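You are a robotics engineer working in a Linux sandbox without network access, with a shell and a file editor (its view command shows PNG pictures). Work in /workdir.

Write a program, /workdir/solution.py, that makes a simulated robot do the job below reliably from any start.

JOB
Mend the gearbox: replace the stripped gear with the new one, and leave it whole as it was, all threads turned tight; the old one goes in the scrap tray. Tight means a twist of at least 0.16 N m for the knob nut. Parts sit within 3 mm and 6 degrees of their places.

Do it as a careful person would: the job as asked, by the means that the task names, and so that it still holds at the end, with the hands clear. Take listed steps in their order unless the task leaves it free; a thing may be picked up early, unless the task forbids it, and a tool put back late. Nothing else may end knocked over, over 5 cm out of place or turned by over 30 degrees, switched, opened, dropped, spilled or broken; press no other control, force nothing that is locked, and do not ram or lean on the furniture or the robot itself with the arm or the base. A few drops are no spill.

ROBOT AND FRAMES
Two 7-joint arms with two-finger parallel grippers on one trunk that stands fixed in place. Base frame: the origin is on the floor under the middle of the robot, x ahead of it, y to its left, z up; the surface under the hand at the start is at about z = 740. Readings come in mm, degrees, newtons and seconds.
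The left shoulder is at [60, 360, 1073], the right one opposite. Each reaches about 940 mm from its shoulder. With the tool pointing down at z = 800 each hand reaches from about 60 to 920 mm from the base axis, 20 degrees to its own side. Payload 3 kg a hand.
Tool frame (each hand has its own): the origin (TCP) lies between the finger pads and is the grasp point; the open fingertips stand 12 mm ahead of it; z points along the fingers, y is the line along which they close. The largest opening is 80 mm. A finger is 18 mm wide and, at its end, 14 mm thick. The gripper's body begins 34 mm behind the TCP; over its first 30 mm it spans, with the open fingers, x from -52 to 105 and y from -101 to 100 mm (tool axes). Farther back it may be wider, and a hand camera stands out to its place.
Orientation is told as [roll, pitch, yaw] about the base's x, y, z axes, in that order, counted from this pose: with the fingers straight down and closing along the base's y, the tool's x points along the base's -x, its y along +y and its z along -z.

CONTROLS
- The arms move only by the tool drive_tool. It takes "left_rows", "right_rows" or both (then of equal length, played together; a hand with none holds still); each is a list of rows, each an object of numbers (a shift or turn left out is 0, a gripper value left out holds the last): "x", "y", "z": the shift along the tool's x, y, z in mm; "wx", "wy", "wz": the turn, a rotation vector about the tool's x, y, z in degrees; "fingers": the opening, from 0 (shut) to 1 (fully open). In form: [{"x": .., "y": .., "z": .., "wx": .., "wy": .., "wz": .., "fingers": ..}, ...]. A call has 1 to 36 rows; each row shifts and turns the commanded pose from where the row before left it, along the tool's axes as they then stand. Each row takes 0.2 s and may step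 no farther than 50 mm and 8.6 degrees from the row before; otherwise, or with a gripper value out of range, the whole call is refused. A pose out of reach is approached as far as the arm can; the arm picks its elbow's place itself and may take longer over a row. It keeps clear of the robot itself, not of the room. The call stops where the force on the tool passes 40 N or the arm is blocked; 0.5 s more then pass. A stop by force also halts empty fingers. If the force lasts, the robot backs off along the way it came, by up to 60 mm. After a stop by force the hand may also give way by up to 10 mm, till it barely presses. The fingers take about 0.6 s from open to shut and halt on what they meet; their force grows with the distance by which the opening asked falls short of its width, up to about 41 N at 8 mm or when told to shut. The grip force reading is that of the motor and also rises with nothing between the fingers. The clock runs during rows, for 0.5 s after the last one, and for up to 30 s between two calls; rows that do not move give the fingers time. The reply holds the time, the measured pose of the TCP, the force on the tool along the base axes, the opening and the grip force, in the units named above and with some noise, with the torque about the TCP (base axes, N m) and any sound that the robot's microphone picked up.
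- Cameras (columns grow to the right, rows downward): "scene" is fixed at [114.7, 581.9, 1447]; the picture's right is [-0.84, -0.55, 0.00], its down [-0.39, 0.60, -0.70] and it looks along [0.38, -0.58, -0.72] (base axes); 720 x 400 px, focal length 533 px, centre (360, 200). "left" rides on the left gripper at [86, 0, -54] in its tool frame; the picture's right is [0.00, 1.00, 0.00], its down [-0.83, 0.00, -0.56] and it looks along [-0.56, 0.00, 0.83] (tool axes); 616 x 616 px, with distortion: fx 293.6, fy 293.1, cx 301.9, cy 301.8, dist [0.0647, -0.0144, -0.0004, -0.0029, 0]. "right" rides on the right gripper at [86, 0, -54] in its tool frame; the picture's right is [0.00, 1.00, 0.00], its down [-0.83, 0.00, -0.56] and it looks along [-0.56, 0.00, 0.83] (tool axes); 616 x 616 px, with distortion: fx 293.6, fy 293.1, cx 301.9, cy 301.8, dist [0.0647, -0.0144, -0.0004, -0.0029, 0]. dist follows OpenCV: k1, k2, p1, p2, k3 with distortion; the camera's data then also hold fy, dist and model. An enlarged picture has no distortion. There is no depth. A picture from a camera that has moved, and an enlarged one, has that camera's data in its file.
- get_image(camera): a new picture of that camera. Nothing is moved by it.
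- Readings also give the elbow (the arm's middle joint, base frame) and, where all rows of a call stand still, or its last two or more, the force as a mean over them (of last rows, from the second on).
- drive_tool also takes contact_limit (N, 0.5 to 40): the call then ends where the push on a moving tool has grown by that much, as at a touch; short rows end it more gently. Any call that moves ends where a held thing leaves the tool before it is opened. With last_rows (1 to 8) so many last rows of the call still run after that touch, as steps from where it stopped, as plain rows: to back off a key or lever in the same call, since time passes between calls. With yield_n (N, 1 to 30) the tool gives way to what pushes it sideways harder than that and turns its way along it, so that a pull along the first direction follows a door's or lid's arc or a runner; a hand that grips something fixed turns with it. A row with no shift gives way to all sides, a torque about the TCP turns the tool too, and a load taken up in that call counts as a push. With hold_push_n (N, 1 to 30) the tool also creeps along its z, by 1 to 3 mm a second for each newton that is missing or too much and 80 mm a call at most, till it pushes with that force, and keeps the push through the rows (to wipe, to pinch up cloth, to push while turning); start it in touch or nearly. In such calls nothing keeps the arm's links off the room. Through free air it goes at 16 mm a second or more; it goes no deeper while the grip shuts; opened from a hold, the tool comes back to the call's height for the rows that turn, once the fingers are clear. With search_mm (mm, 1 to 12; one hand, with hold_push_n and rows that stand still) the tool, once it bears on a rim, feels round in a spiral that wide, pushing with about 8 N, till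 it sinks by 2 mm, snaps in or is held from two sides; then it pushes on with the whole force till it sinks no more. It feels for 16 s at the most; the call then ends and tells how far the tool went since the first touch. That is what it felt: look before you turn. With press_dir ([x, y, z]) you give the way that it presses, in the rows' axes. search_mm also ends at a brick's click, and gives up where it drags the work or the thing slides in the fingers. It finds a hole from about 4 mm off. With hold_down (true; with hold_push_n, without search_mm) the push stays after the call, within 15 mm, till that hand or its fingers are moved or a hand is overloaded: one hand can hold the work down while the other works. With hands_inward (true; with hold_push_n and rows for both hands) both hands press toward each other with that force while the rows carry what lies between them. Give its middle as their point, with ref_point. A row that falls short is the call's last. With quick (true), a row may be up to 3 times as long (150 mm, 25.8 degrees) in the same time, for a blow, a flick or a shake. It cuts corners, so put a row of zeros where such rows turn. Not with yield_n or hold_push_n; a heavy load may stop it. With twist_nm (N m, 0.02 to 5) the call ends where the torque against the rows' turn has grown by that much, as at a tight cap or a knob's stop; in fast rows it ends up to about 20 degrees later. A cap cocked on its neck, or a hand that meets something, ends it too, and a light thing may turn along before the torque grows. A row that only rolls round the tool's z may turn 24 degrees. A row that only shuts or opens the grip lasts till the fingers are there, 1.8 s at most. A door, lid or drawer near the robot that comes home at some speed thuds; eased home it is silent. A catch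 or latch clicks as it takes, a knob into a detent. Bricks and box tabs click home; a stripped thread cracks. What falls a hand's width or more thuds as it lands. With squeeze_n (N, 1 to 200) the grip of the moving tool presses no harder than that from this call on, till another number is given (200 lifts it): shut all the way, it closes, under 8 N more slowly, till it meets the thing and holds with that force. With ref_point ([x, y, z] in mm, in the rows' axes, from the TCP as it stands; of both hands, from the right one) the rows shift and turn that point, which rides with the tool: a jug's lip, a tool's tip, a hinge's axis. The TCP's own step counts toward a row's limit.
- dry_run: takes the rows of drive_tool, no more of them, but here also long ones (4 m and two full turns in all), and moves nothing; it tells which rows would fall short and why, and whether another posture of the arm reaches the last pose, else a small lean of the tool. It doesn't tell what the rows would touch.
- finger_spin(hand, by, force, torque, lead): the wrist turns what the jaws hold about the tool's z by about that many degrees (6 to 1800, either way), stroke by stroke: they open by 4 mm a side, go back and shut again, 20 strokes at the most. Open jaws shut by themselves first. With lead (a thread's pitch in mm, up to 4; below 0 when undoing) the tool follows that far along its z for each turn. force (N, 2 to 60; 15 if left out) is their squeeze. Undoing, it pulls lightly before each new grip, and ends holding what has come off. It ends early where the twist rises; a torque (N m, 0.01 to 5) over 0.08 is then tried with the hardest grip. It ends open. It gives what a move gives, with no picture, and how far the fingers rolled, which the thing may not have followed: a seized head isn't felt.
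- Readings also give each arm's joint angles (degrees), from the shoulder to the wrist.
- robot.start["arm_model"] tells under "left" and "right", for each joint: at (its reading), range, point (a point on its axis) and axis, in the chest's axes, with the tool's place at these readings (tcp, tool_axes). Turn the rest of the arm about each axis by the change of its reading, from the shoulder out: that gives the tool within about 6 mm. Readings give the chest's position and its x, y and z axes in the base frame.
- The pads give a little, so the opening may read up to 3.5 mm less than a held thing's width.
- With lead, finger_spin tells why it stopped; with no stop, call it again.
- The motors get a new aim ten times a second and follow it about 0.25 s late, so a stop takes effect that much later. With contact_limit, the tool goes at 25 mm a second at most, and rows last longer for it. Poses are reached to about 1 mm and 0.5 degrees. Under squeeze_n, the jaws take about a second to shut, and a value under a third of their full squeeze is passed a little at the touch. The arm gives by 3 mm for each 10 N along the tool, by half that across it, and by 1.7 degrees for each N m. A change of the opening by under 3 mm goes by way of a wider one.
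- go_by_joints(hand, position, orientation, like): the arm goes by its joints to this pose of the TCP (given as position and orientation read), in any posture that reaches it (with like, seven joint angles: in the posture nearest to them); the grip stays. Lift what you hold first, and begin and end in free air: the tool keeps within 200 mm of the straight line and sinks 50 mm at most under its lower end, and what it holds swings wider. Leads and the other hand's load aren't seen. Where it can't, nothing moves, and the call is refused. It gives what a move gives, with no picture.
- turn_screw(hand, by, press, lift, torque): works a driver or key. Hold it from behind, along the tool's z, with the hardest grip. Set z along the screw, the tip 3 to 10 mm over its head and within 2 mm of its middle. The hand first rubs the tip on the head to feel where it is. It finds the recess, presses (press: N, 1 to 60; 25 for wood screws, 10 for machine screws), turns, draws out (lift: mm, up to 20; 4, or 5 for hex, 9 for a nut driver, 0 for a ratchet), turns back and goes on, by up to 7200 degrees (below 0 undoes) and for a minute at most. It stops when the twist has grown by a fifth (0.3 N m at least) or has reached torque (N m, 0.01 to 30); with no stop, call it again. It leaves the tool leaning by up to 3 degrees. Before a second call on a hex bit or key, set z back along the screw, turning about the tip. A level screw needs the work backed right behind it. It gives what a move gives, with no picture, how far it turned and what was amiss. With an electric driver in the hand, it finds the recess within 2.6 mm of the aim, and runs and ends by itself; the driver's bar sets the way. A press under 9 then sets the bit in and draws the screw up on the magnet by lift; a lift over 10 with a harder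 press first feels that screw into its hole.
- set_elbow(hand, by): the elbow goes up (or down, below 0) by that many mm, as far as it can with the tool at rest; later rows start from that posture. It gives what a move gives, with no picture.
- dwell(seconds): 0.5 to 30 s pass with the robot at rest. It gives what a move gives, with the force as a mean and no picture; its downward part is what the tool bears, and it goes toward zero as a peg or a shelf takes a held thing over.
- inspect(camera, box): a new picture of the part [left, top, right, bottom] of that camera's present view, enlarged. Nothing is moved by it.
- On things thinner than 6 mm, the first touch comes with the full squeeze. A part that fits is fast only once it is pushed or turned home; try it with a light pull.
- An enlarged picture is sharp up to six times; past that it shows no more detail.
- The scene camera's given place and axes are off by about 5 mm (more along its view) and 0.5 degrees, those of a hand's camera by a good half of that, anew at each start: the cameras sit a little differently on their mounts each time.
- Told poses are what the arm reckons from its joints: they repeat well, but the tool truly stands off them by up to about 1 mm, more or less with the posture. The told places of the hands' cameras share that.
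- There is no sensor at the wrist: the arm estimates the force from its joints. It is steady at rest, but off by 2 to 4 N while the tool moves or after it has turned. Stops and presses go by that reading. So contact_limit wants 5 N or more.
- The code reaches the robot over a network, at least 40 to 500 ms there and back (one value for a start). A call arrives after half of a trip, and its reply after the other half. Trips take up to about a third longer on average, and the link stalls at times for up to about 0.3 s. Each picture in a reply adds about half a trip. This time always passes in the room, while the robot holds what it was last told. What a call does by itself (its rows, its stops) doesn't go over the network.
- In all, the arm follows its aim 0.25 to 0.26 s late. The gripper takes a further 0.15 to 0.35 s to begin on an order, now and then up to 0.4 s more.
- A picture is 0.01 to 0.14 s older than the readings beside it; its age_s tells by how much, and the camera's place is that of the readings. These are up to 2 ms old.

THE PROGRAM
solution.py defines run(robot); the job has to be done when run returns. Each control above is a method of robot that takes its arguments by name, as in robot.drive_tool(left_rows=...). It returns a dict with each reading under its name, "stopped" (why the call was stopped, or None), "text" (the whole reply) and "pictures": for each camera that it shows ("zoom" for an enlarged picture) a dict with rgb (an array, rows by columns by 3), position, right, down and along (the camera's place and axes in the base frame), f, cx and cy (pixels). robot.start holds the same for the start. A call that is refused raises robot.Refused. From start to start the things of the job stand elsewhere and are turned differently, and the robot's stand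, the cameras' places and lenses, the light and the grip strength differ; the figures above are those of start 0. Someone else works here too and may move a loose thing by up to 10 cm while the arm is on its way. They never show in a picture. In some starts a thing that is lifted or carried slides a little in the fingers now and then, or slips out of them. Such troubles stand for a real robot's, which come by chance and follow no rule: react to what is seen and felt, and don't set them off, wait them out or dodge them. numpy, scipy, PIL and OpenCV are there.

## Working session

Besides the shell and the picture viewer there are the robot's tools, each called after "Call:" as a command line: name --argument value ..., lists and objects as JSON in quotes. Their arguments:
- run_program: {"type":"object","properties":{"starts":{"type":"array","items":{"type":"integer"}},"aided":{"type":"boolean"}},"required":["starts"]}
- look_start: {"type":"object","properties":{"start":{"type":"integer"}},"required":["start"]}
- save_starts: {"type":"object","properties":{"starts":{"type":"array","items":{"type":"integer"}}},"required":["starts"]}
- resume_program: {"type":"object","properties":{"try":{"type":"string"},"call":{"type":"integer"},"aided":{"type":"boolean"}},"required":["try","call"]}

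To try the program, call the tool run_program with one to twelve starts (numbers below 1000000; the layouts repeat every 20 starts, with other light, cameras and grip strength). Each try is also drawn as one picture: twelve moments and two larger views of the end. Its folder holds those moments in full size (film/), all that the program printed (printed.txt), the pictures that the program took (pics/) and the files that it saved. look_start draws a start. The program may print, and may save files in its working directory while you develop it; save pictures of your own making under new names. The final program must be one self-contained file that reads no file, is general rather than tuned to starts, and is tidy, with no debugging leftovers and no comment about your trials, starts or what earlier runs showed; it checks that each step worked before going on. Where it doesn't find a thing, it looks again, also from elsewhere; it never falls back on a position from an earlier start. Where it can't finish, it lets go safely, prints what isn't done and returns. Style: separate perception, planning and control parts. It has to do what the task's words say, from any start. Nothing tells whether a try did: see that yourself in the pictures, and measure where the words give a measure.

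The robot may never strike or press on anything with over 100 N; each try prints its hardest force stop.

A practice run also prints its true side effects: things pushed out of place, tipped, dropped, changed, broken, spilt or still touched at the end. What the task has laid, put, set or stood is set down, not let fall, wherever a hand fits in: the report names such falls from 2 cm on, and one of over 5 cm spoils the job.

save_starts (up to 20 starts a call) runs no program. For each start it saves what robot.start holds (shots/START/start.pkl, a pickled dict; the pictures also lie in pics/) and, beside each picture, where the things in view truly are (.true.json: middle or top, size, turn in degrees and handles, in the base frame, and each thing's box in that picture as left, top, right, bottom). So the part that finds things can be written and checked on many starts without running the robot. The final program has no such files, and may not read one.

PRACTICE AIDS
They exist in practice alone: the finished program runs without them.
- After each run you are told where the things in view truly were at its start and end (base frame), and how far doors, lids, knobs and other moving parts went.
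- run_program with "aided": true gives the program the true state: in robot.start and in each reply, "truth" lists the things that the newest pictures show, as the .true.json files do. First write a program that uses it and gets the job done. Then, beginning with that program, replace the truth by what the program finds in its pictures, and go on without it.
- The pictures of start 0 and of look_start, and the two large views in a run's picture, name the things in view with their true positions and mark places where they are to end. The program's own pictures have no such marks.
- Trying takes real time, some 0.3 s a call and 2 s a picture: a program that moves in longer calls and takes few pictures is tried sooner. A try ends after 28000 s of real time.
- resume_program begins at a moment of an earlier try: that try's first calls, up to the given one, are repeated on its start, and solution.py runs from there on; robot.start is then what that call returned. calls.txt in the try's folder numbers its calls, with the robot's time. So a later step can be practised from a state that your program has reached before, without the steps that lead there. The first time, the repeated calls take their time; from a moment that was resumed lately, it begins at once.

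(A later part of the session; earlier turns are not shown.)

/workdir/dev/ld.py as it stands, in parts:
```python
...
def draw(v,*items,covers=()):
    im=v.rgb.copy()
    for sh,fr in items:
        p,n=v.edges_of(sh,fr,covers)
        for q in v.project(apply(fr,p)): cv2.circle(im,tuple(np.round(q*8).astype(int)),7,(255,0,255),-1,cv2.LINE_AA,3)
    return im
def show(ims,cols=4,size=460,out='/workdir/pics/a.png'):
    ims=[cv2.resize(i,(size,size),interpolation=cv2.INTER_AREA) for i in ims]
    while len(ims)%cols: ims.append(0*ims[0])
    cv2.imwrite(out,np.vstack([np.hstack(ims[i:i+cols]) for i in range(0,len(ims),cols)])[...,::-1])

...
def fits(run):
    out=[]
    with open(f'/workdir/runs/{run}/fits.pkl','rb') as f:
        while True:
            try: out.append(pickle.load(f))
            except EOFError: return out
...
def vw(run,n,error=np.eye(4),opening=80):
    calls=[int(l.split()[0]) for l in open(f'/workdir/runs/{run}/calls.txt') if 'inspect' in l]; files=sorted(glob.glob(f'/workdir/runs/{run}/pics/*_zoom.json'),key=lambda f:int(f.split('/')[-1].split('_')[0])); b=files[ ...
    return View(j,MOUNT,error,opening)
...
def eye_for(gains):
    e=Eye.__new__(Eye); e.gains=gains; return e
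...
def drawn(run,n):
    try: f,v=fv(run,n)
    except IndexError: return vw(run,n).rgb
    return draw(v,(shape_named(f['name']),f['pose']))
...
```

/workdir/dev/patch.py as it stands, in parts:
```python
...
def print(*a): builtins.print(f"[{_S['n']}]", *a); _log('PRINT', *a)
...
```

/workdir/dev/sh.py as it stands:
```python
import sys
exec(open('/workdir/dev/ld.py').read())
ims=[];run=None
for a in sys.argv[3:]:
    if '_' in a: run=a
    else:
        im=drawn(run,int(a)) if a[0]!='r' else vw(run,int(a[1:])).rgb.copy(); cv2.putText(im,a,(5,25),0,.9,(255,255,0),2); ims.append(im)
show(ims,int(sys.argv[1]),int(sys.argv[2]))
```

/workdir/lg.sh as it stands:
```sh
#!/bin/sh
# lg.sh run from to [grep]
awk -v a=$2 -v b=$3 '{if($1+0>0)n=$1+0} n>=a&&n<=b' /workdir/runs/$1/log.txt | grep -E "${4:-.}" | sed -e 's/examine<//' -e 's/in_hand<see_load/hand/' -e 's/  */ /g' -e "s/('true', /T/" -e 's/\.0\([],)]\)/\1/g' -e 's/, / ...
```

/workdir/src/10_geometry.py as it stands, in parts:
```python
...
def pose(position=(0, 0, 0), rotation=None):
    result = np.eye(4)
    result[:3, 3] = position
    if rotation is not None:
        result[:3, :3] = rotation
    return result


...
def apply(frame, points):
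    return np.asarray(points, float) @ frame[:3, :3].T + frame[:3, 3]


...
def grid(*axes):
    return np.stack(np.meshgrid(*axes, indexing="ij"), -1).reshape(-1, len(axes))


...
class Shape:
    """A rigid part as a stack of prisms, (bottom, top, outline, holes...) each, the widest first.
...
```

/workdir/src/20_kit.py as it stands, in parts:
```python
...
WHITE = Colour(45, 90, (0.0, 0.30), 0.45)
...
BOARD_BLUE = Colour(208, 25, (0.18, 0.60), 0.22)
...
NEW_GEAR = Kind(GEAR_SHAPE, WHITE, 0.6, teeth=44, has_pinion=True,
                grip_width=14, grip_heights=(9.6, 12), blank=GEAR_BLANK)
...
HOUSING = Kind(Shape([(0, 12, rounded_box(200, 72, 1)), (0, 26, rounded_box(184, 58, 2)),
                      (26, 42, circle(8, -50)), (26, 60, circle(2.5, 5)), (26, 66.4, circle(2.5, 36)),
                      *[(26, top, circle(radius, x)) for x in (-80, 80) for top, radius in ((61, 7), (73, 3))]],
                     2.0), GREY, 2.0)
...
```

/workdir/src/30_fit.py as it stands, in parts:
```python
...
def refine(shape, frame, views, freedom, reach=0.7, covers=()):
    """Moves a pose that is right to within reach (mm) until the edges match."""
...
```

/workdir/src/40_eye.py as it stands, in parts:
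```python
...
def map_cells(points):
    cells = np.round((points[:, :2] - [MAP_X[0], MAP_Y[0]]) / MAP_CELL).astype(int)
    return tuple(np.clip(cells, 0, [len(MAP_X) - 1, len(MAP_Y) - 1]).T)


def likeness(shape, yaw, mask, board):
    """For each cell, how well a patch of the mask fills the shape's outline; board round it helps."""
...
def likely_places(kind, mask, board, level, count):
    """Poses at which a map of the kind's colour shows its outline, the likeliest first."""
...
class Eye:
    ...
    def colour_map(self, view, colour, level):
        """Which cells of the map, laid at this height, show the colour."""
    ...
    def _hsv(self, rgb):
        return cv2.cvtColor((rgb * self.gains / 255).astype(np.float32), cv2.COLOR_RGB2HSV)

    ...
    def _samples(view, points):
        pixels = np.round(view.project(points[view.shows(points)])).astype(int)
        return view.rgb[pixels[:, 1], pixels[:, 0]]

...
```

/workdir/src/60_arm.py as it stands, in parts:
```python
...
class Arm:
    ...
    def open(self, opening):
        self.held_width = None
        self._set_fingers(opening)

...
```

View /workdir/pics/a.png

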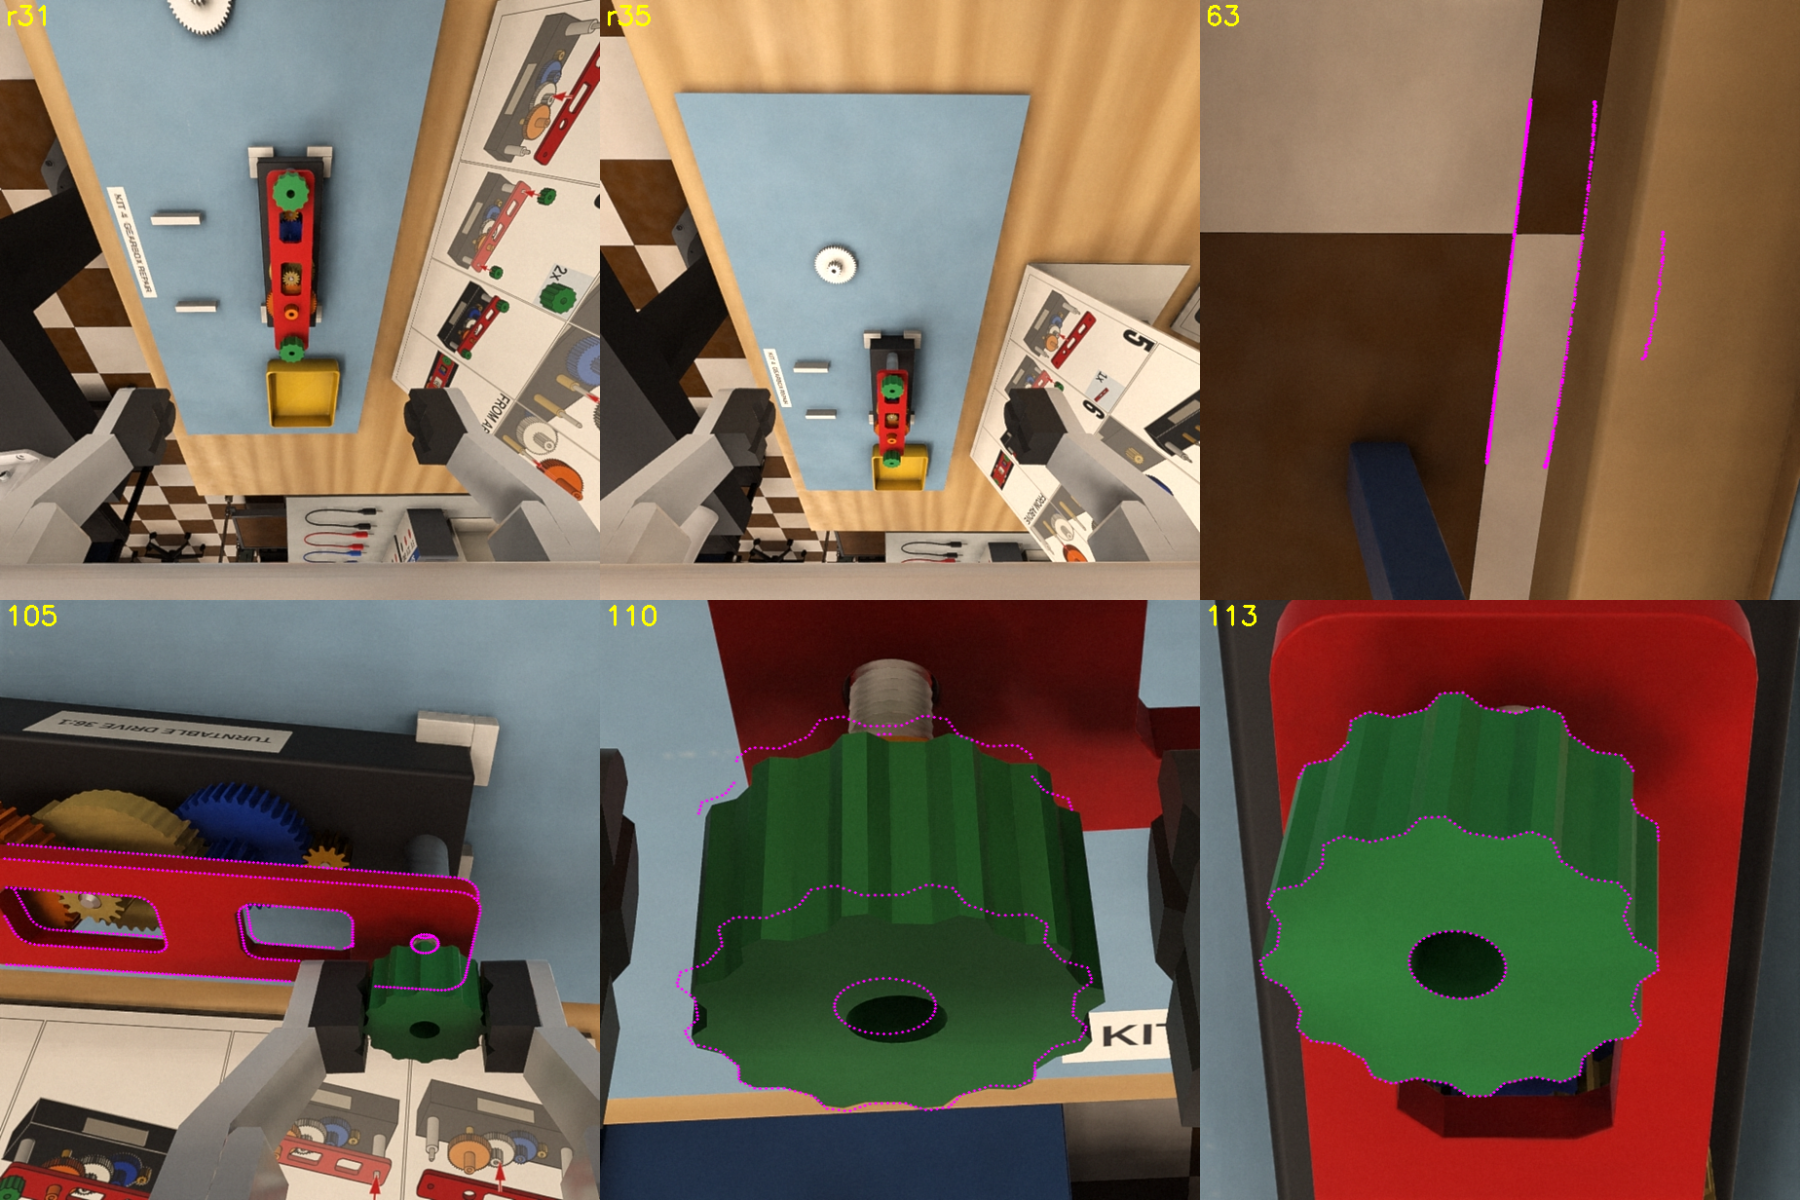

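```bash
cd /workdir; cat > dev/t10.py <<'E'
exec(open('/workdir/dev/ld.py').read())
import os
for run in sorted(os.listdir('/workdir/runs')):
    if run[:3] not in ('010','011','012','013','014'): continue
    try: F=fits(run)
    except Exception: continue
    F=[f for f in F if f.get('who','').startswith('examine<see<_comes_free') or f.get('who','').startswith('examine<see<_aim_at')]
    out=[]
    for i,(a,b) in enumerate(zip(F,F[1:])):
        if 'comes' in a['who'] and 'comes' in b['who'] and b['n'][0]-a['n'][0]==2:
            nut=F[i-1]['pose']; e=min([(-80,0,0),(80,0,0)],key=lambda e:norm(apply(a['pose'],e)[:2]-nut[:2,3]))
            d=apply(b['pose'],e)-apply(a['pose'],e); out.append(f"{a['n'][0]}:xy{norm(d[:2]):.1f},z{d[2]:+.1f}")
    print(run,*out)
E
python dev/t10.py
cat > /tmp/a.py <<'E'
exec(open('/workdir/dev/ld.py').read())
run='014_start15'; sv=[f for f in fits(run) if f['name']=='survey'][0]; e=eye_for(sv['gains']); level=sv['gearbox'][2,3]
v=vw(run,35,sv['error'])
m,b=(e.colour_map(v,c,level+9.5) for c in (WHITE,BOARD_BLUE))
print([ (p[:2,3].round().tolist()) for p in likely_places(NEW_GEAR,m,b,level,8)])
s=e._samples(v,apply(pose((499,350,level)),NEW_GEAR.shape.faces)); print(np.percentile(e._hsv(s[None])[0],[10,50,90],axis=0), np.median(s,0))
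L=likeness(NEW_GEAR.shape,0,m,b); print(L[map_cells(np.array([[499,350,0.]]))], L.max())
E
python /tmp/a.py
```

```text
010_start0
011_start1 82:xy0.3,z+0.3 136:xy0.8,z-0.3
011_start12 80:xy0.1,z+0.5 134:xy1.6,z-0.2 141:xy0.8,z+0.5
011_start13 82:xy0.3,z-0.0 136:xy1.3,z-0.8
011_start14 82:xy0.2,z+0.1 136:xy0.5,z-0.8
011_start5 79:xy0.3,z-0.1 133:xy0.4,z-0.3
011_start7 81:xy0.2,z+0.2 135:xy1.4,z-0.2
012_start1 77:xy0.3,z+0.2 131:xy0.1,z+0.1
012_start10 78:xy0.3,z+0.1 132:xy1.6,z-0.7 139:xy0.1,z+0.1
012_start11 76:xy0.7,z-0.1 130:xy0.2,z-0.2
012_start12 76:xy0.3,z+0.5 130:xy0.1,z-0.3
012_start13 78:xy0.6,z+0.1 132:xy0.1,z-0.3
012_start14 79:xy0.3,z+0.2 133:xy2.0,z-0.3 140:xy1.5,z+0.8 147:xy0.4,z-0.2
012_start17 76:xy0.4,z+0.4 130:xy0.0,z-0.2
012_start2 77:xy0.1,z+0.1 131:xy0.7,z-0.9
012_start3 75:xy0.3,z+0.5 146:xy0.0,z+0.1
012_start6 72:xy0.5,z-0.1 126:xy0.3,z-0.1
012_start8 75:xy0.2,z-0.1 129:xy0.0,z+0.0
012_start9 74:xy0.3,z+0.2 128:xy0.1,z+0.3
014_start0 79:xy0.3,z+0.1 152:xy0.3,z+0.1 377:xy0.1,z+0.3 497:xy0.5,z+0.2
014_start10 78:xy0.1,z+0.3 148:xy0.3,z-0.6
014_start13 78:xy0.2,z+0.3 133:xy0.4,z+0.2
014_start15 105:xy1.5,z-0.7
014_start16 78:xy0.2,z+0.3 133:xy0.3,z+0.0
014_start18 75:xy0.4,z+0.3 130:xy0.3,z-0.3
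014_start19 77:xy0.3,z+0.4 132:xy0.1,z+0.2
014_start4 76:xy1.5,z-0.5 147:xy1.5,z-0.8
014_start7 78:xy0.2,z+0.0 148:xy0.4,z+0.1
014_start9 74:xy0.2,z-0.2 129:xy0.4,z-0.3
[[310.0, 354.0], [880.0, -442.0], [570.0, -440.0], [344.0, 184.0], [502.0, 354.0], [268.0, -284.0], [412.0, -202.0], [350.0, -30.0]]
[[191.27   0.04   0.77]
 [202.24   0.15   1.05]
 [208.36   0.19   1.1 ]] [255. 254. 237.]
[0.63] 0.7686015
```

```bash
cd /workdir; W=170 ./lg.sh 014_start13 238 275 | grep -v "travel<_search\|spot<"; echo; W=170 ./lg.sh 014_start18 134 160 | grep -v "travel<_search\|spot<"; echo;  W=170 ./lg.sh 014_start4 156 185 | grep -v "travel<_search\|spot<"
```

```text
238 FIT see<_hover_over ORANGE_GEAR [513.93,64.94,799.21] y-88.6 t0.1 s0.71 T[513,65,812],-91,0)
239 feel_to<_close_on<take [513.5,65,822.7] [-0.1,0,-89.8] F [-1,1.1,0.9] Tz 0.05 w 29.9 g 0.1 
240 FIT see<_close_on ORANGE_GEAR [513.9,64.87,799.04] y-88.6 t0.2 s0.65 T[513,65,812],-91,0)
241 _set_fingers<close<_close_on [513.5,65,822.9] [-0.1,0,-89.8] F [-0.9,1,0.8] Tz 0.06 w 11.2 g 28.8 
242 feel_to<_lift<take [513.7,65,849.3] [-0.1,0,-89.8] F [0.5,-1.4,-1.5] Tz -0.04 w 11.2 g 28.7 
243 FIT hand<_lift ORANGE_GEAR [514.24,64.76,825.29] y-88.7 t0.1 s0.70 T[514,65,838],-91,0)
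DROP
244 go<travel<park [513.6,65.3,860.4] [0.2,-0.4,-89.8] F [-0.5,-1.2,-1.4] Tz -0.11 w 0.0 g 21.0 
PRINT orange gear: it slipped out of the fingers; trying again
245 _set_fingers<open<_let_go [513.6,65.3,860.4] [0.2,-0.4,-89.8] F [-0.3,-1.3,-1.5] Tz -0.12 w 18.0 g 0.0 
246 go<rise<_let_go [513.9,65,892.8] [0.1,-0.1,-89.8] F [0.3,-1.1,0.1] Tz -0.02 w 18.0 g 0.0 
255 go<travel<_hover_over [440.8,53.1,959.3] [0.1,-0.2,-0.4] F [1.6,1,3.6] Tz 0.03 w 30.3 g 0.1 
256 go<travel<_hover_over [439.3,53.5,804] [0,0,0.1] F [1.3,-0.2,4.4] Tz 0.15 w 30.3 g 0.1 
257 FIT see<_hover_over ORANGE_GEAR [440.07,52.63,749.22] y-1.6 t0.1 s0.66 T[439,53,762],124,0)
258 feel_to<_close_on<take [440,52.5,772.7] [0,0,0.1] F [0.7,-0.5,-1.2] Tz 0.08 w 30.3 g 0.0 
259 FIT see<_close_on ORANGE_GEAR [439.96,52.88,749.48] y-1.6 t0.1 s0.48 T[439,53,762],124,0)
260 go<_close_on<take [440.3,52.7,804.7] [0,0,0.1] F [-1.5,0.6,-2.4] Tz 0.02 w 30.3 g 0.1 
261 go<travel<_hover_over [440.3,52.7,804.5] [0,0,0.1] F [-1.6,0.6,-2.2] Tz 0.01 w 30.3 g 0.1 
262 FIT see<_hover_over ORANGE_GEAR [439.98,53.2,749.57] y-1.6 t0.1 s0.67 T[439,53,762],124,0)
263 feel_to<_close_on<take [440.2,53.5,773.1] [0,0,0.1] F [1,-1.9,0.8] Tz 0.14 w 30.3 g 0.1 
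264 FIT see<_close_on ORANGE_GEAR [439.84,53.13,749.37] y-1.6 t0.0 s0.48 T[439,53,762],124,0)
265 go<_close_on<take [440,53.6,804.7] [0,0,-0.4] F [1.2,-0.3,1.1] Tz -0.03 w 30.3 g 0.1 
266 go<travel<_hover_over [439.9,53.5,804.8] [0,0.1,0.1] F [1.2,-0.1,0.8] Tz -0.02 w 30.3 g 0.0 
267 FIT see<_hover_over ORANGE_GEAR [440.09,53.02,749.43] y-1.6 t0.1 s0.68 T[439,53,762],124,0)
268 feel_to<_close_on<take [440,51.9,773.5] [0.1,0.1,0.1] F [0.7,-0.2,-1.2] Tz 0.07 w 30.3 g 0.0 
269 FIT see<_close_on ORANGE_GEAR [439.68,52.87,749.31] y-1.7 t0.1 s0.49 T[439,53,762],124,0)
270 go<_close_on<take [440,53.4,804.9] [0,0,0.2] F [1.3,-1,-1.1] Tz -0.07 w 30.3 g 0.1 
271 go<travel<_hover_over [439.9,53.3,804.8] [0,0.1,0.2] F [1.6,-0.8,-1] Tz -0.07 w 30.3 g 0.0 
272 FIT see<_hover_over ORANGE_GEAR [439.88,52.9,749.42] y-1.6 t0.1 s0.67 T[439,53,762],124,0)
273 feel_to<_close_on<take [440.6,52.2,772.1] [0.1,0.1,-0.4] F [0.2,-0.2,1] Tz 0.13 w 30.3 g 0.0 
274 FIT see<_close_on ORANGE_GEAR [439.92,52.94,749.55] y-1.7 t0.1 s0.49 T[439,53,762],124,0)
275 go<_close_on<take [439.8,53.1,804.8] [-0.3,-0.2,0.2] F [-0.7,0,0.5] Tz 0.14 w 30.3 g 0.2 

134 feel_to<_lift<_comes_free [512.7,-29.8,868.8] [0.3,0.4,5.3] F [-0.1,0.7,0] Tz -0.1 w 24.3 g 25.7 
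135 FIT hand<_lift NUT [511.62,-29.56,852.5] y-106.3 t0.6 s0.85 T[512,-30,861],34,0)
DROP
136 go<travel<park [442.4,-77.1,869.3] [0.2,-0.1,-58.1] F [0.6,-0.9,-0.8] Tz 0.02 w 0.0 g 20.1 {'heard': 'thud'}
PRINT knob nut: it slipped out of the fingers; trying again
137 _set_fingers<open<_let_go [442.4,-77.1,869.3] [0.2,-0.1,-58.1] F [0.7,-0.4,-0.6] Tz 0.02 w 17.9 g 0.1 
138 go<rise<_let_go [442.8,-77.2,901] [0.2,-0.1,-58.1] F [2.4,0.1,-0.4] Tz 0.1 w 17.9 g 0.1 
143 go<travel<_hover_over [460.8,-59,959.2] [-0.5,39.6,180] F [2.3,-3.5,-1] Tz 0.46 w 42.2 g 0.0 
144 go<travel<_hover_over [460.3,-59.9,800.6] [0.2,39.9,180] F [1.4,-2.1,-3] Tz 0.31 w 42.2 g 0.1 
145 FIT see<_hover_over NUT [466.85,-60.1,750.02] y2.3 t0.2 s0.92 T[467,-60,758],-7,0)
146 feel_to<_close_on<take [459.9,-60.3,783.4] [0.3,39.9,180] F [0,-0.1,0.6] Tz 0.04 w 42.2 g 0.0 STOP row 6 : the force on the tool changed by as much as was asked; the 
147 go<_close_on<take [458.7,-59.4,801.8] [0,40.4,179.9] F [-0.6,1.7,1] Tz -0.04 w 42.2 g 0.0 
148 go<travel<_hover_over [458.9,-60.6,801.8] [0.3,40,-179.5] F [0,1.4,0.5] Tz -0.02 w 42.2 g 0.0 
149 FIT see<_hover_over NUT [466.85,-60.23,749.93] y2.3 t0.2 s0.93 T[467,-60,758],-7,0)
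150 feel_to<_close_on<take [458.6,-60.3,782.5] [0.3,40,-180] F [1.2,0.4,2.2] Tz 0.06 w 42.2 g 0.1 STOP row 6 : the force on the tool changed by as much as was asked; the 
151 go<_close_on<take [458.9,-59.2,801.6] [0.3,40,-180] F [2,0,-0.8] Tz 0.11 w 42.2 g 0.0 
152 go<travel<_hover_over [459,-60.7,801.2] [0.3,40,-179.5] F [2,0.7,-0.4] Tz 0.05 w 42.2 g 0.1 
153 FIT see<_hover_over NUT [467,-60.1,749.95] y2.3 t0.2 s0.93 T[467,-60,758],-7,0)
154 feel_to<_close_on<take [459,-60.7,782.5] [0.4,40,-179.4] F [-2.5,1,2.2] Tz -0.19 w 42.2 g 0.0 STOP row 7 : the force on the tool changed by as much as was asked; the 
155 go<_close_on<take [458.7,-60,801.6] [0.3,40,-180] F [-1.8,-0.4,0.2] Tz -0.11 w 42.2 g 0.1 
156 go<travel<_hover_over [459.6,-59.7,801.5] [0.3,40,-180] F [-0.9,-0.8,0] Tz -0.06 w 42.2 g 0.1 
157 FIT see<_hover_over NUT [467.06,-60.21,750.18] y2.3 t0.2 s0.93 T[467,-60,758],-7,0)
158 feel_to<_close_on<take [458.5,-59.9,781.9] [0.4,40,-179.9] F [-2.1,0,3.4] Tz -0.07 w 42.2 g 0.0 STOP row 6 : the force on the tool changed by as much as was asked; th
159 go<_close_on<take [458.9,-59.7,801.3] [0.3,40,-179.5] F [0.4,0.1,1.7] Tz -0.06 w 42.2 g 0.0 
160 go<travel<_hover_over [459.3,-60.7,802.4] [0.3,40,-180] F [-1.2,-1,0.5] Tz 0.05 w 42.2 g 0.1 

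171 PATCHES [[594,42,745],[646,-8,813]] cpu1.4
178 ANY NUT [587.51,43.28,742.25] y14.5 t24.3 s0.92 cpu6.7 [([523,300,758],-157,0),([590,44,750],-57,24)]
179 go<travel<_hover_over [587.2,43,910.2] [-1,-20.2,11] F [1.7,4.3,-5.4] Tz -0.75 w 41.7 g 0.1 
180 go<travel<_hover_over [587.5,44,795.1] [-0.9,-20.1,10.4] F [1.8,3.1,-4.7] Tz -0.57 w 41.7 g 0.0 
181 FIT see<_hover_over NUT [587.37,42.95,741.55] y14.7 t24.3 s0.72 T[590,44,750],-57,24)
182 feel_to<_close_on<take [586.7,43.1,765.1] [-1,-19.6,11] F [-0.3,-0.2,1.8] Tz -0.05 w 41.7 g 0.0 STOP row 7 : the force on the tool passed its limit at 40 N (the readi
183 go<_close_on<take [587.8,43.1,794.4] [-1,-20.1,10.6] F [-1.2,0.2,0.4] Tz -0.05 w 41.7 g 0.1 
184 go<travel<_hover_over [587.8,43.3,818.1] [-1,-20,10.6] F [0,2.3,-0.9] Tz -0.18 w 41.7 g 0.0 
185 go<travel<_hover_over [587.8,43.2,818.1] [-1,-20,10.6] F [-0.1,2.4,-0.6] Tz -0.21 w 41.7 g 0.1 
```

```bash
cd /workdir; ls runs/014_start18 runs/014_start18/film | head -40; grep -n "DROP\|PRINT" runs/014_start10/log.txt | tail -4; W=170 ./lg.sh 014_start10 180 400 | tail -14; python dev/sh.py 3 560 014_start18 r141 r145 014_start4 r177 014_start13 259 
```

```text
runs/014_start18:
calls.txt
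film
film.png
fits.pkl
log.txt
pics
printed.txt
solution.py

runs/014_start18/film:
00_0s.png
01_28s.png
02_46s.png
03_70s.png
04_96s.png
05_123s.png
06_144s.png
07_181s.png
08_226s.png
09_303s.png
10_356s.png
11_460s.png
157:PRINT knob nut: it slipped out of the fingers; trying again
190:DROP
192:PRINT cover: it slipped out of the fingers; trying again
198:PRINT Stopped: the hand has no room to take the cover. Not done: take off the cover; take out the orange gear; lay the stripped gear in the scrap tray; fit the new gear; put the orange gear back; put the cover back; screw the first knob nut tight; screw the second knob nut tight; check the finished work.
184 feel_to<_lift<take [514,197.4,843.5] [0.4,-0.1,-89.9] F [-1.5,-0.8,-0.3] Tz -0.14 w 34.9 g 31.0 
185 FIT hand<_lift COVER [514.37,197.63,834.11] y-90.0 t0.7 s0.85 T[514,199,839],-90,0)
186 go<travel<park [514,197.6,847.4] [0.4,-0.1,-89.9] F [-1.2,0.2,-0.3] Tz -0.02 w 34.9 g 30.9 
DROP
187 go<travel<park [388,204.8,848.1] [1.1,0.1,-89.7] F [-0.9,-0.3,0.6] Tz 0.05 w 0.0 g 23.2 {'heard': 'thud'}
PRINT cover: it slipped out of the fingers; trying again
188 _set_fingers<open<_let_go [388,204.8,848.2] [1.1,0.1,-89.7] F [-0.8,-0.3,0.6] Tz 0.0 w 17.9 g 0.2 
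189 go<rise<_let_go [388,205.2,880.7] [1.1,0,-89.7] F [-1.8,-0.1,0.1] Tz -0.21 w 17.9 g 0.2 
190 go<travel<_search_round [387.9,204.5,957.7] [1.1,0,-89.7] F [-1.2,1.2,0.2] Tz -0.07 w 17.9 g 0.1 
191 go<travel<_search_round [392.4,298,958.5] [-0.1,-0.1,-90] F [-1.2,-1.1,1.2] Tz -0.16 w 80.0 g 0.1 
193 FIT spot<_search_round COVER [450.01,201.8,747.47] y-89.8 t0.0 s0.96 T[449,203,752],-90,0)
PRINT Stopped: the hand has no room to take the cover. Not done: take off the cover; take out the orange gear; lay the stripped gear in the scrap tray; fit the new gear; 
194 _set_fingers<open<withdraw [392.4,297.7,958.4] [-0.1,0,-90] F [-1,-0.9,0.8] Tz -0.15 w 80.0 g 0.1 
195 go<withdraw [392.5,298.3,1039.1] [0,0,-90] F [-0.8,0.5,0.7] Tz -0.08 w 80.0 g 0.0 Traceback (most recent call last):
  File "/workdir/dev/sh.py", line 7, in <module>
    im=drawn(run,int(a)) if a[0]!='r' else vw(run,int(a[1:])).rgb.copy(); cv2.putText(im,a,(5,25),0,.9,(255,255,0),2); ims.append(im)
                                           ~~^^^^^^^^^^^^^^^^
  File "<string>", line 28, in vw
ValueError: 177 is not in list
```

```bash
cd /workdir; python dev/sh.py 3 560 014_start18 r140 r145 014_start4 r178 014_start13 259 014_start10 r192 r193 2>&1 | tail -1
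```

```text
ValueError: 140 is not in list
```

View /workdir/pics/a.png

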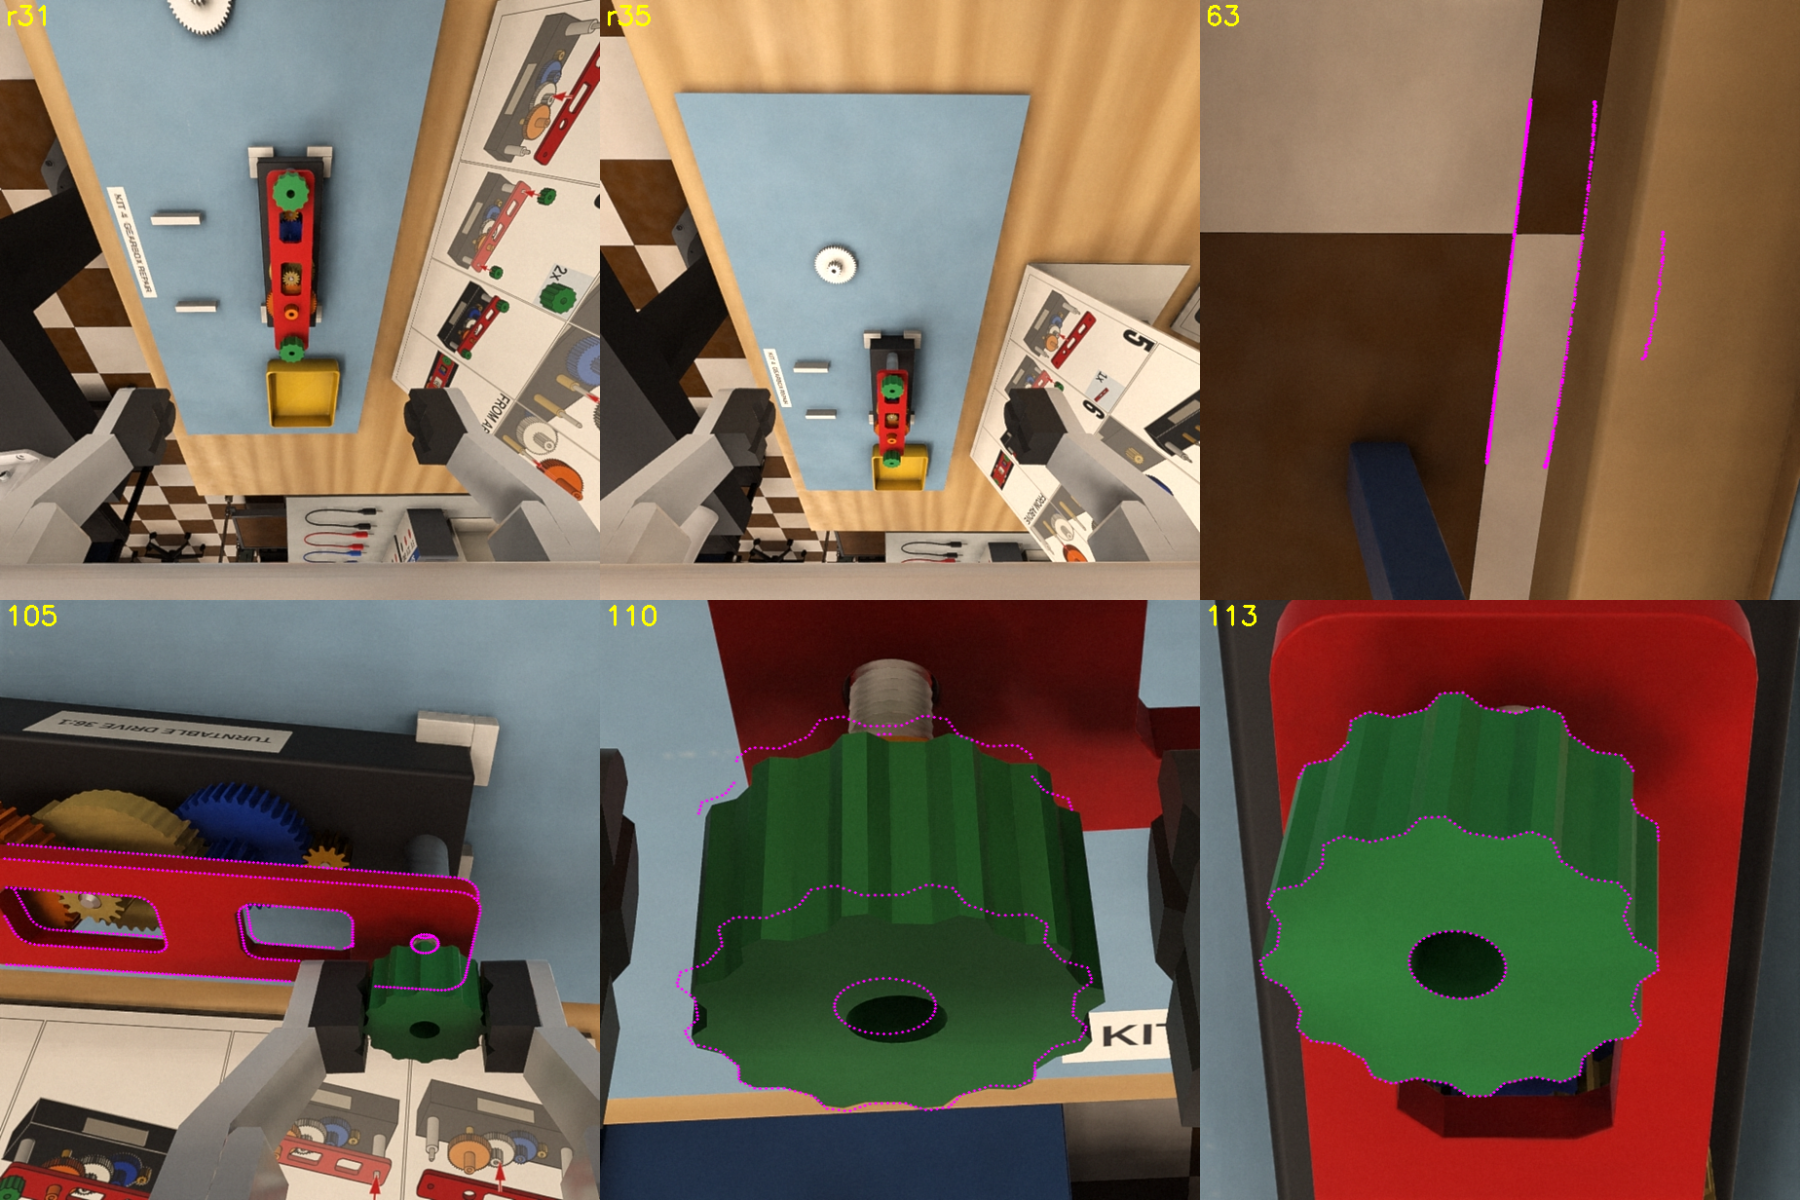

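```bash
cd /workdir; cat > dev/sh.py <<'E'
import sys,os
exec(open('/workdir/dev/ld.py').read())
if os.path.exists('/workdir/pics/a.png'): os.remove('/workdir/pics/a.png')
ims=[];run=None
for a in sys.argv[3:]:
    if '_' in a: run=a
    else:
        calls=[int(l.split()[0]) for l in open(f'/workdir/runs/{run}/calls.txt') if 'inspect' in l]
        n=min(calls,key=lambda c:abs(c-int(a.lstrip('r'))-.1))
        im=drawn(run,n) if a[0]!='r' else vw(run,n).rgb.copy(); cv2.putText(im,run[4:]+' '+str(n),(5,25),0,.9,(255,255,0),2); ims.append(im)
show(ims,int(sys.argv[1]),int(sys.argv[2]))
E
python dev/sh.py 3 440 014_start18 r141 r145 014_start4 r178 014_start13 259 014_start10 r192 r193 2>&1 | tail -1
```

```text
(no output)
```

View /workdir/pics/a.png

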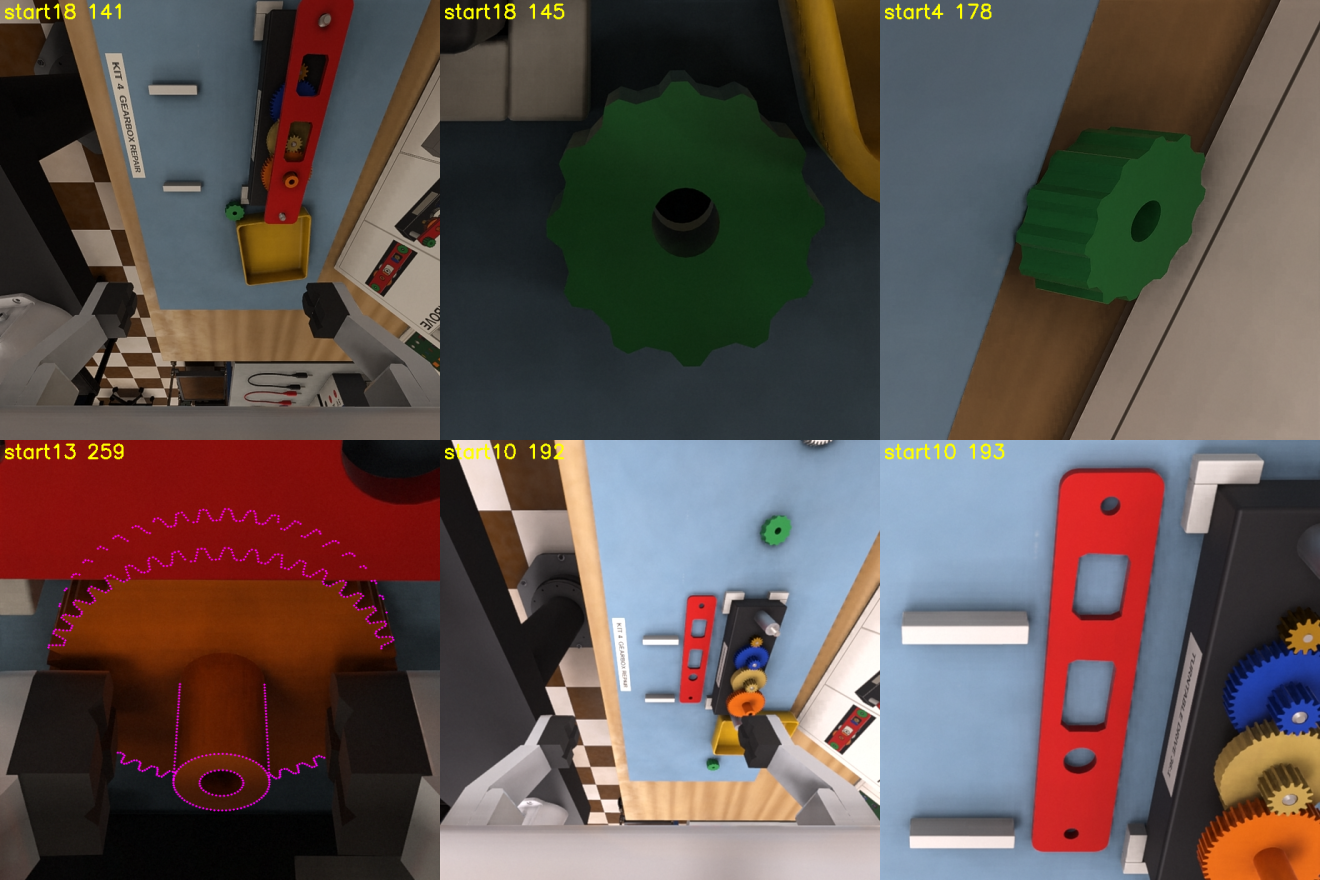

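```bash
cd /workdir; cat > /tmp/a.py <<'E'
exec(open('/workdir/dev/ld.py').read())
def br(L,W,a,t,h):
    o=np.array([(L,W),(L-a,W),(L-a,W-t),(L-t,W-t),(L-t,W-a),(L,W-a)],float)
    return Shape([(0,h,(o*s)[::int(np.prod(s))]) for s in grid([-1,1],[-1,1])],1.0)
run='014_start10'; sv=[f for f in fits(run) if f['name']=='survey'][0]; G=sv['gearbox']
calls=[int(l.split()[0]) for l in open(f'/workdir/runs/{run}/calls.txt') if 'inspect' in l]
ns=[193,192,78,148]+sv['n']
vs=[vw(run,n,sv['error']) for n in ns]
best=[]
p=np.array([109,45,26,8,14.])
def sc(p):
    s=br(*p); r=[refine(s,G,[v],(0,1),2.5,[(HOUSING.shape,G)]).score for v in vs[:2]+vs[4:]]; return np.mean(r)
cur=sc(p)
for it in range(3):
  for i in range(5):
    for d in (-4,-2,-1,1,2,4):
        q=p.copy(); q[i]+=d; s=sc(q)
        if s>cur: cur,p=s,q
  print(p,cur)
s=br(*p)
show([draw(v,(s,G),covers=[(HOUSING.shape,G)]) for v in vs[:3]],3,560)
E
python /tmp/a.py; grep -h "ANY NUT" runs/014*/log.txt | cut -c1-150; grep -l "ANY NUT" runs/014*/log.txt
```

```text
[102.  38.  26.   8.   7.] 0.7776296779572732
[101.  38.  20.   8.   6.] 0.8562332311573471
[101.  37.  19.   8.   6.] 0.8772207248135411
365   ANY NUT [463.89, 178.62, 821.8] y155.5 t0.2 s0.94 cpu5.9 [([464.0, 179.0, 830.0], 26.0, 0), ([389.0, -35.0, 758.0], -74.0, 0)]
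482   ANY NUT [463.4, 18.8, 821.34] y31.9 t0.1 s0.94 cpu5.6 [([463.0, 179.0, 824.0], -14.0, 0), ([463.0, 19.0, 830.0], 22.0, 0)]
158   ANY NUT [462.41, -41.91, 745.4] y-58.9 t0.2 s0.82 cpu6.4 [([514.0, 265.0, 758.0], -60.0, 0), ([462.0, -42.0, 758.0], -19.0, 180)]
190   ANY NUT [441.46, -35.51, 745.63] y-154.4 t0.2 s0.82 cpu6.2 [([514.0, 265.0, 758.0], -60.0, 0), ([441.0, -36.0, 758.0], -25.0, 180)]
178   ANY NUT [587.51, 43.28, 742.25] y14.5 t24.3 s0.92 cpu6.7 [([523.0, 300.0, 758.0], -157.0, 0), ([590.0, 44.0, 750.0], -57.0, 24)]
160   ANY NUT [388.71, -22.69, 761.03] y-60.0 t89.9 s0.77 cpu5.8 [([463.0, 311.0, 758.0], -114.0, 0), ([382.0, -27.0, 762.0], -60.0, 90)]
runs/014_start0/log.txt
runs/014_start13/log.txt
runs/014_start4/log.txt
runs/014_start9/log.txt
```

View /workdir/pics/a.png

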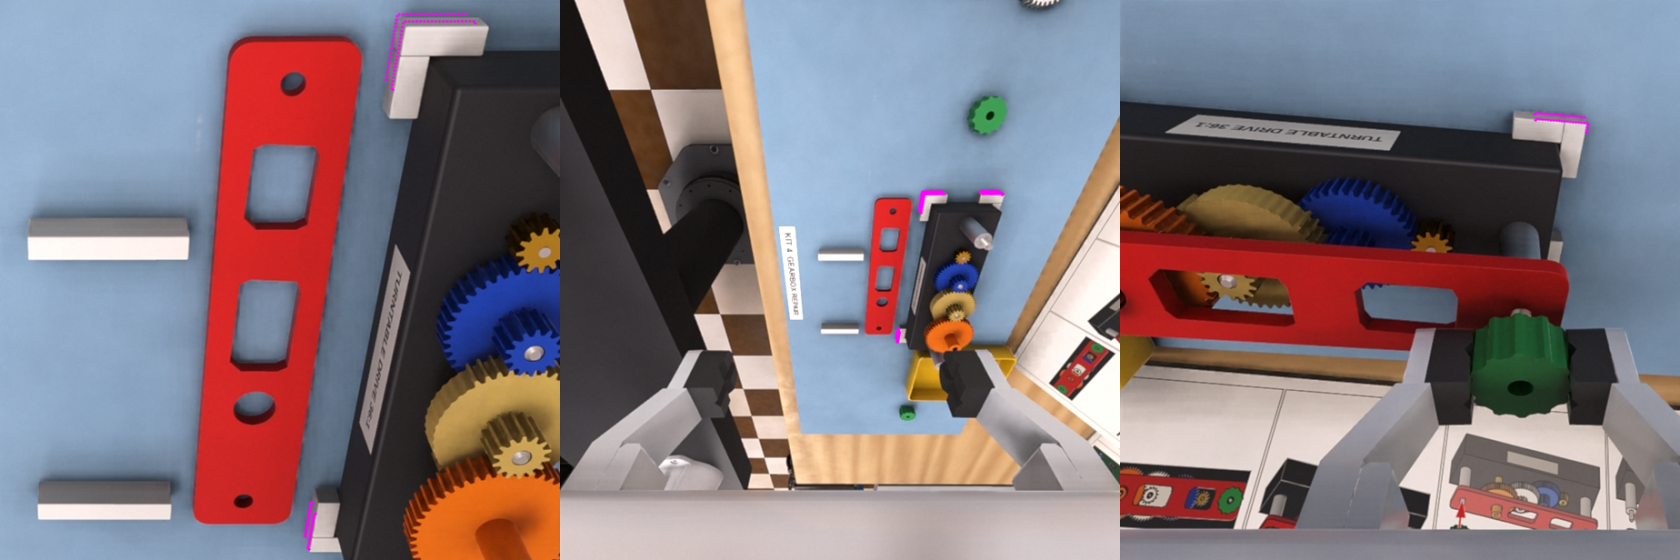

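```bash
cd /workdir; grep "TRAY" runs/014_start18/log.txt | cut -c1-170; grep CAL runs/014_start18/log.txt | cut -c1-150;  python dev/sh.py 4 420 014_start13 154 156 158 014_start9 160  2>&1 | tail -1
```

```text
26   FIT examine<spot<survey TRAY [529.92, -127.65, 749.18] y-79.1 t0.0 s0.90 cpu0.2 ('true', [530.0, -128.0, 763.0], 101.0, 0)
  CAL 10 [[512.9189249902199, 129.84461324958266, 832.0475556600687], [512.7160848744845, -29.944237450296605, 832.0130734002225]] [-2.38 -0.75 -0.73]
```

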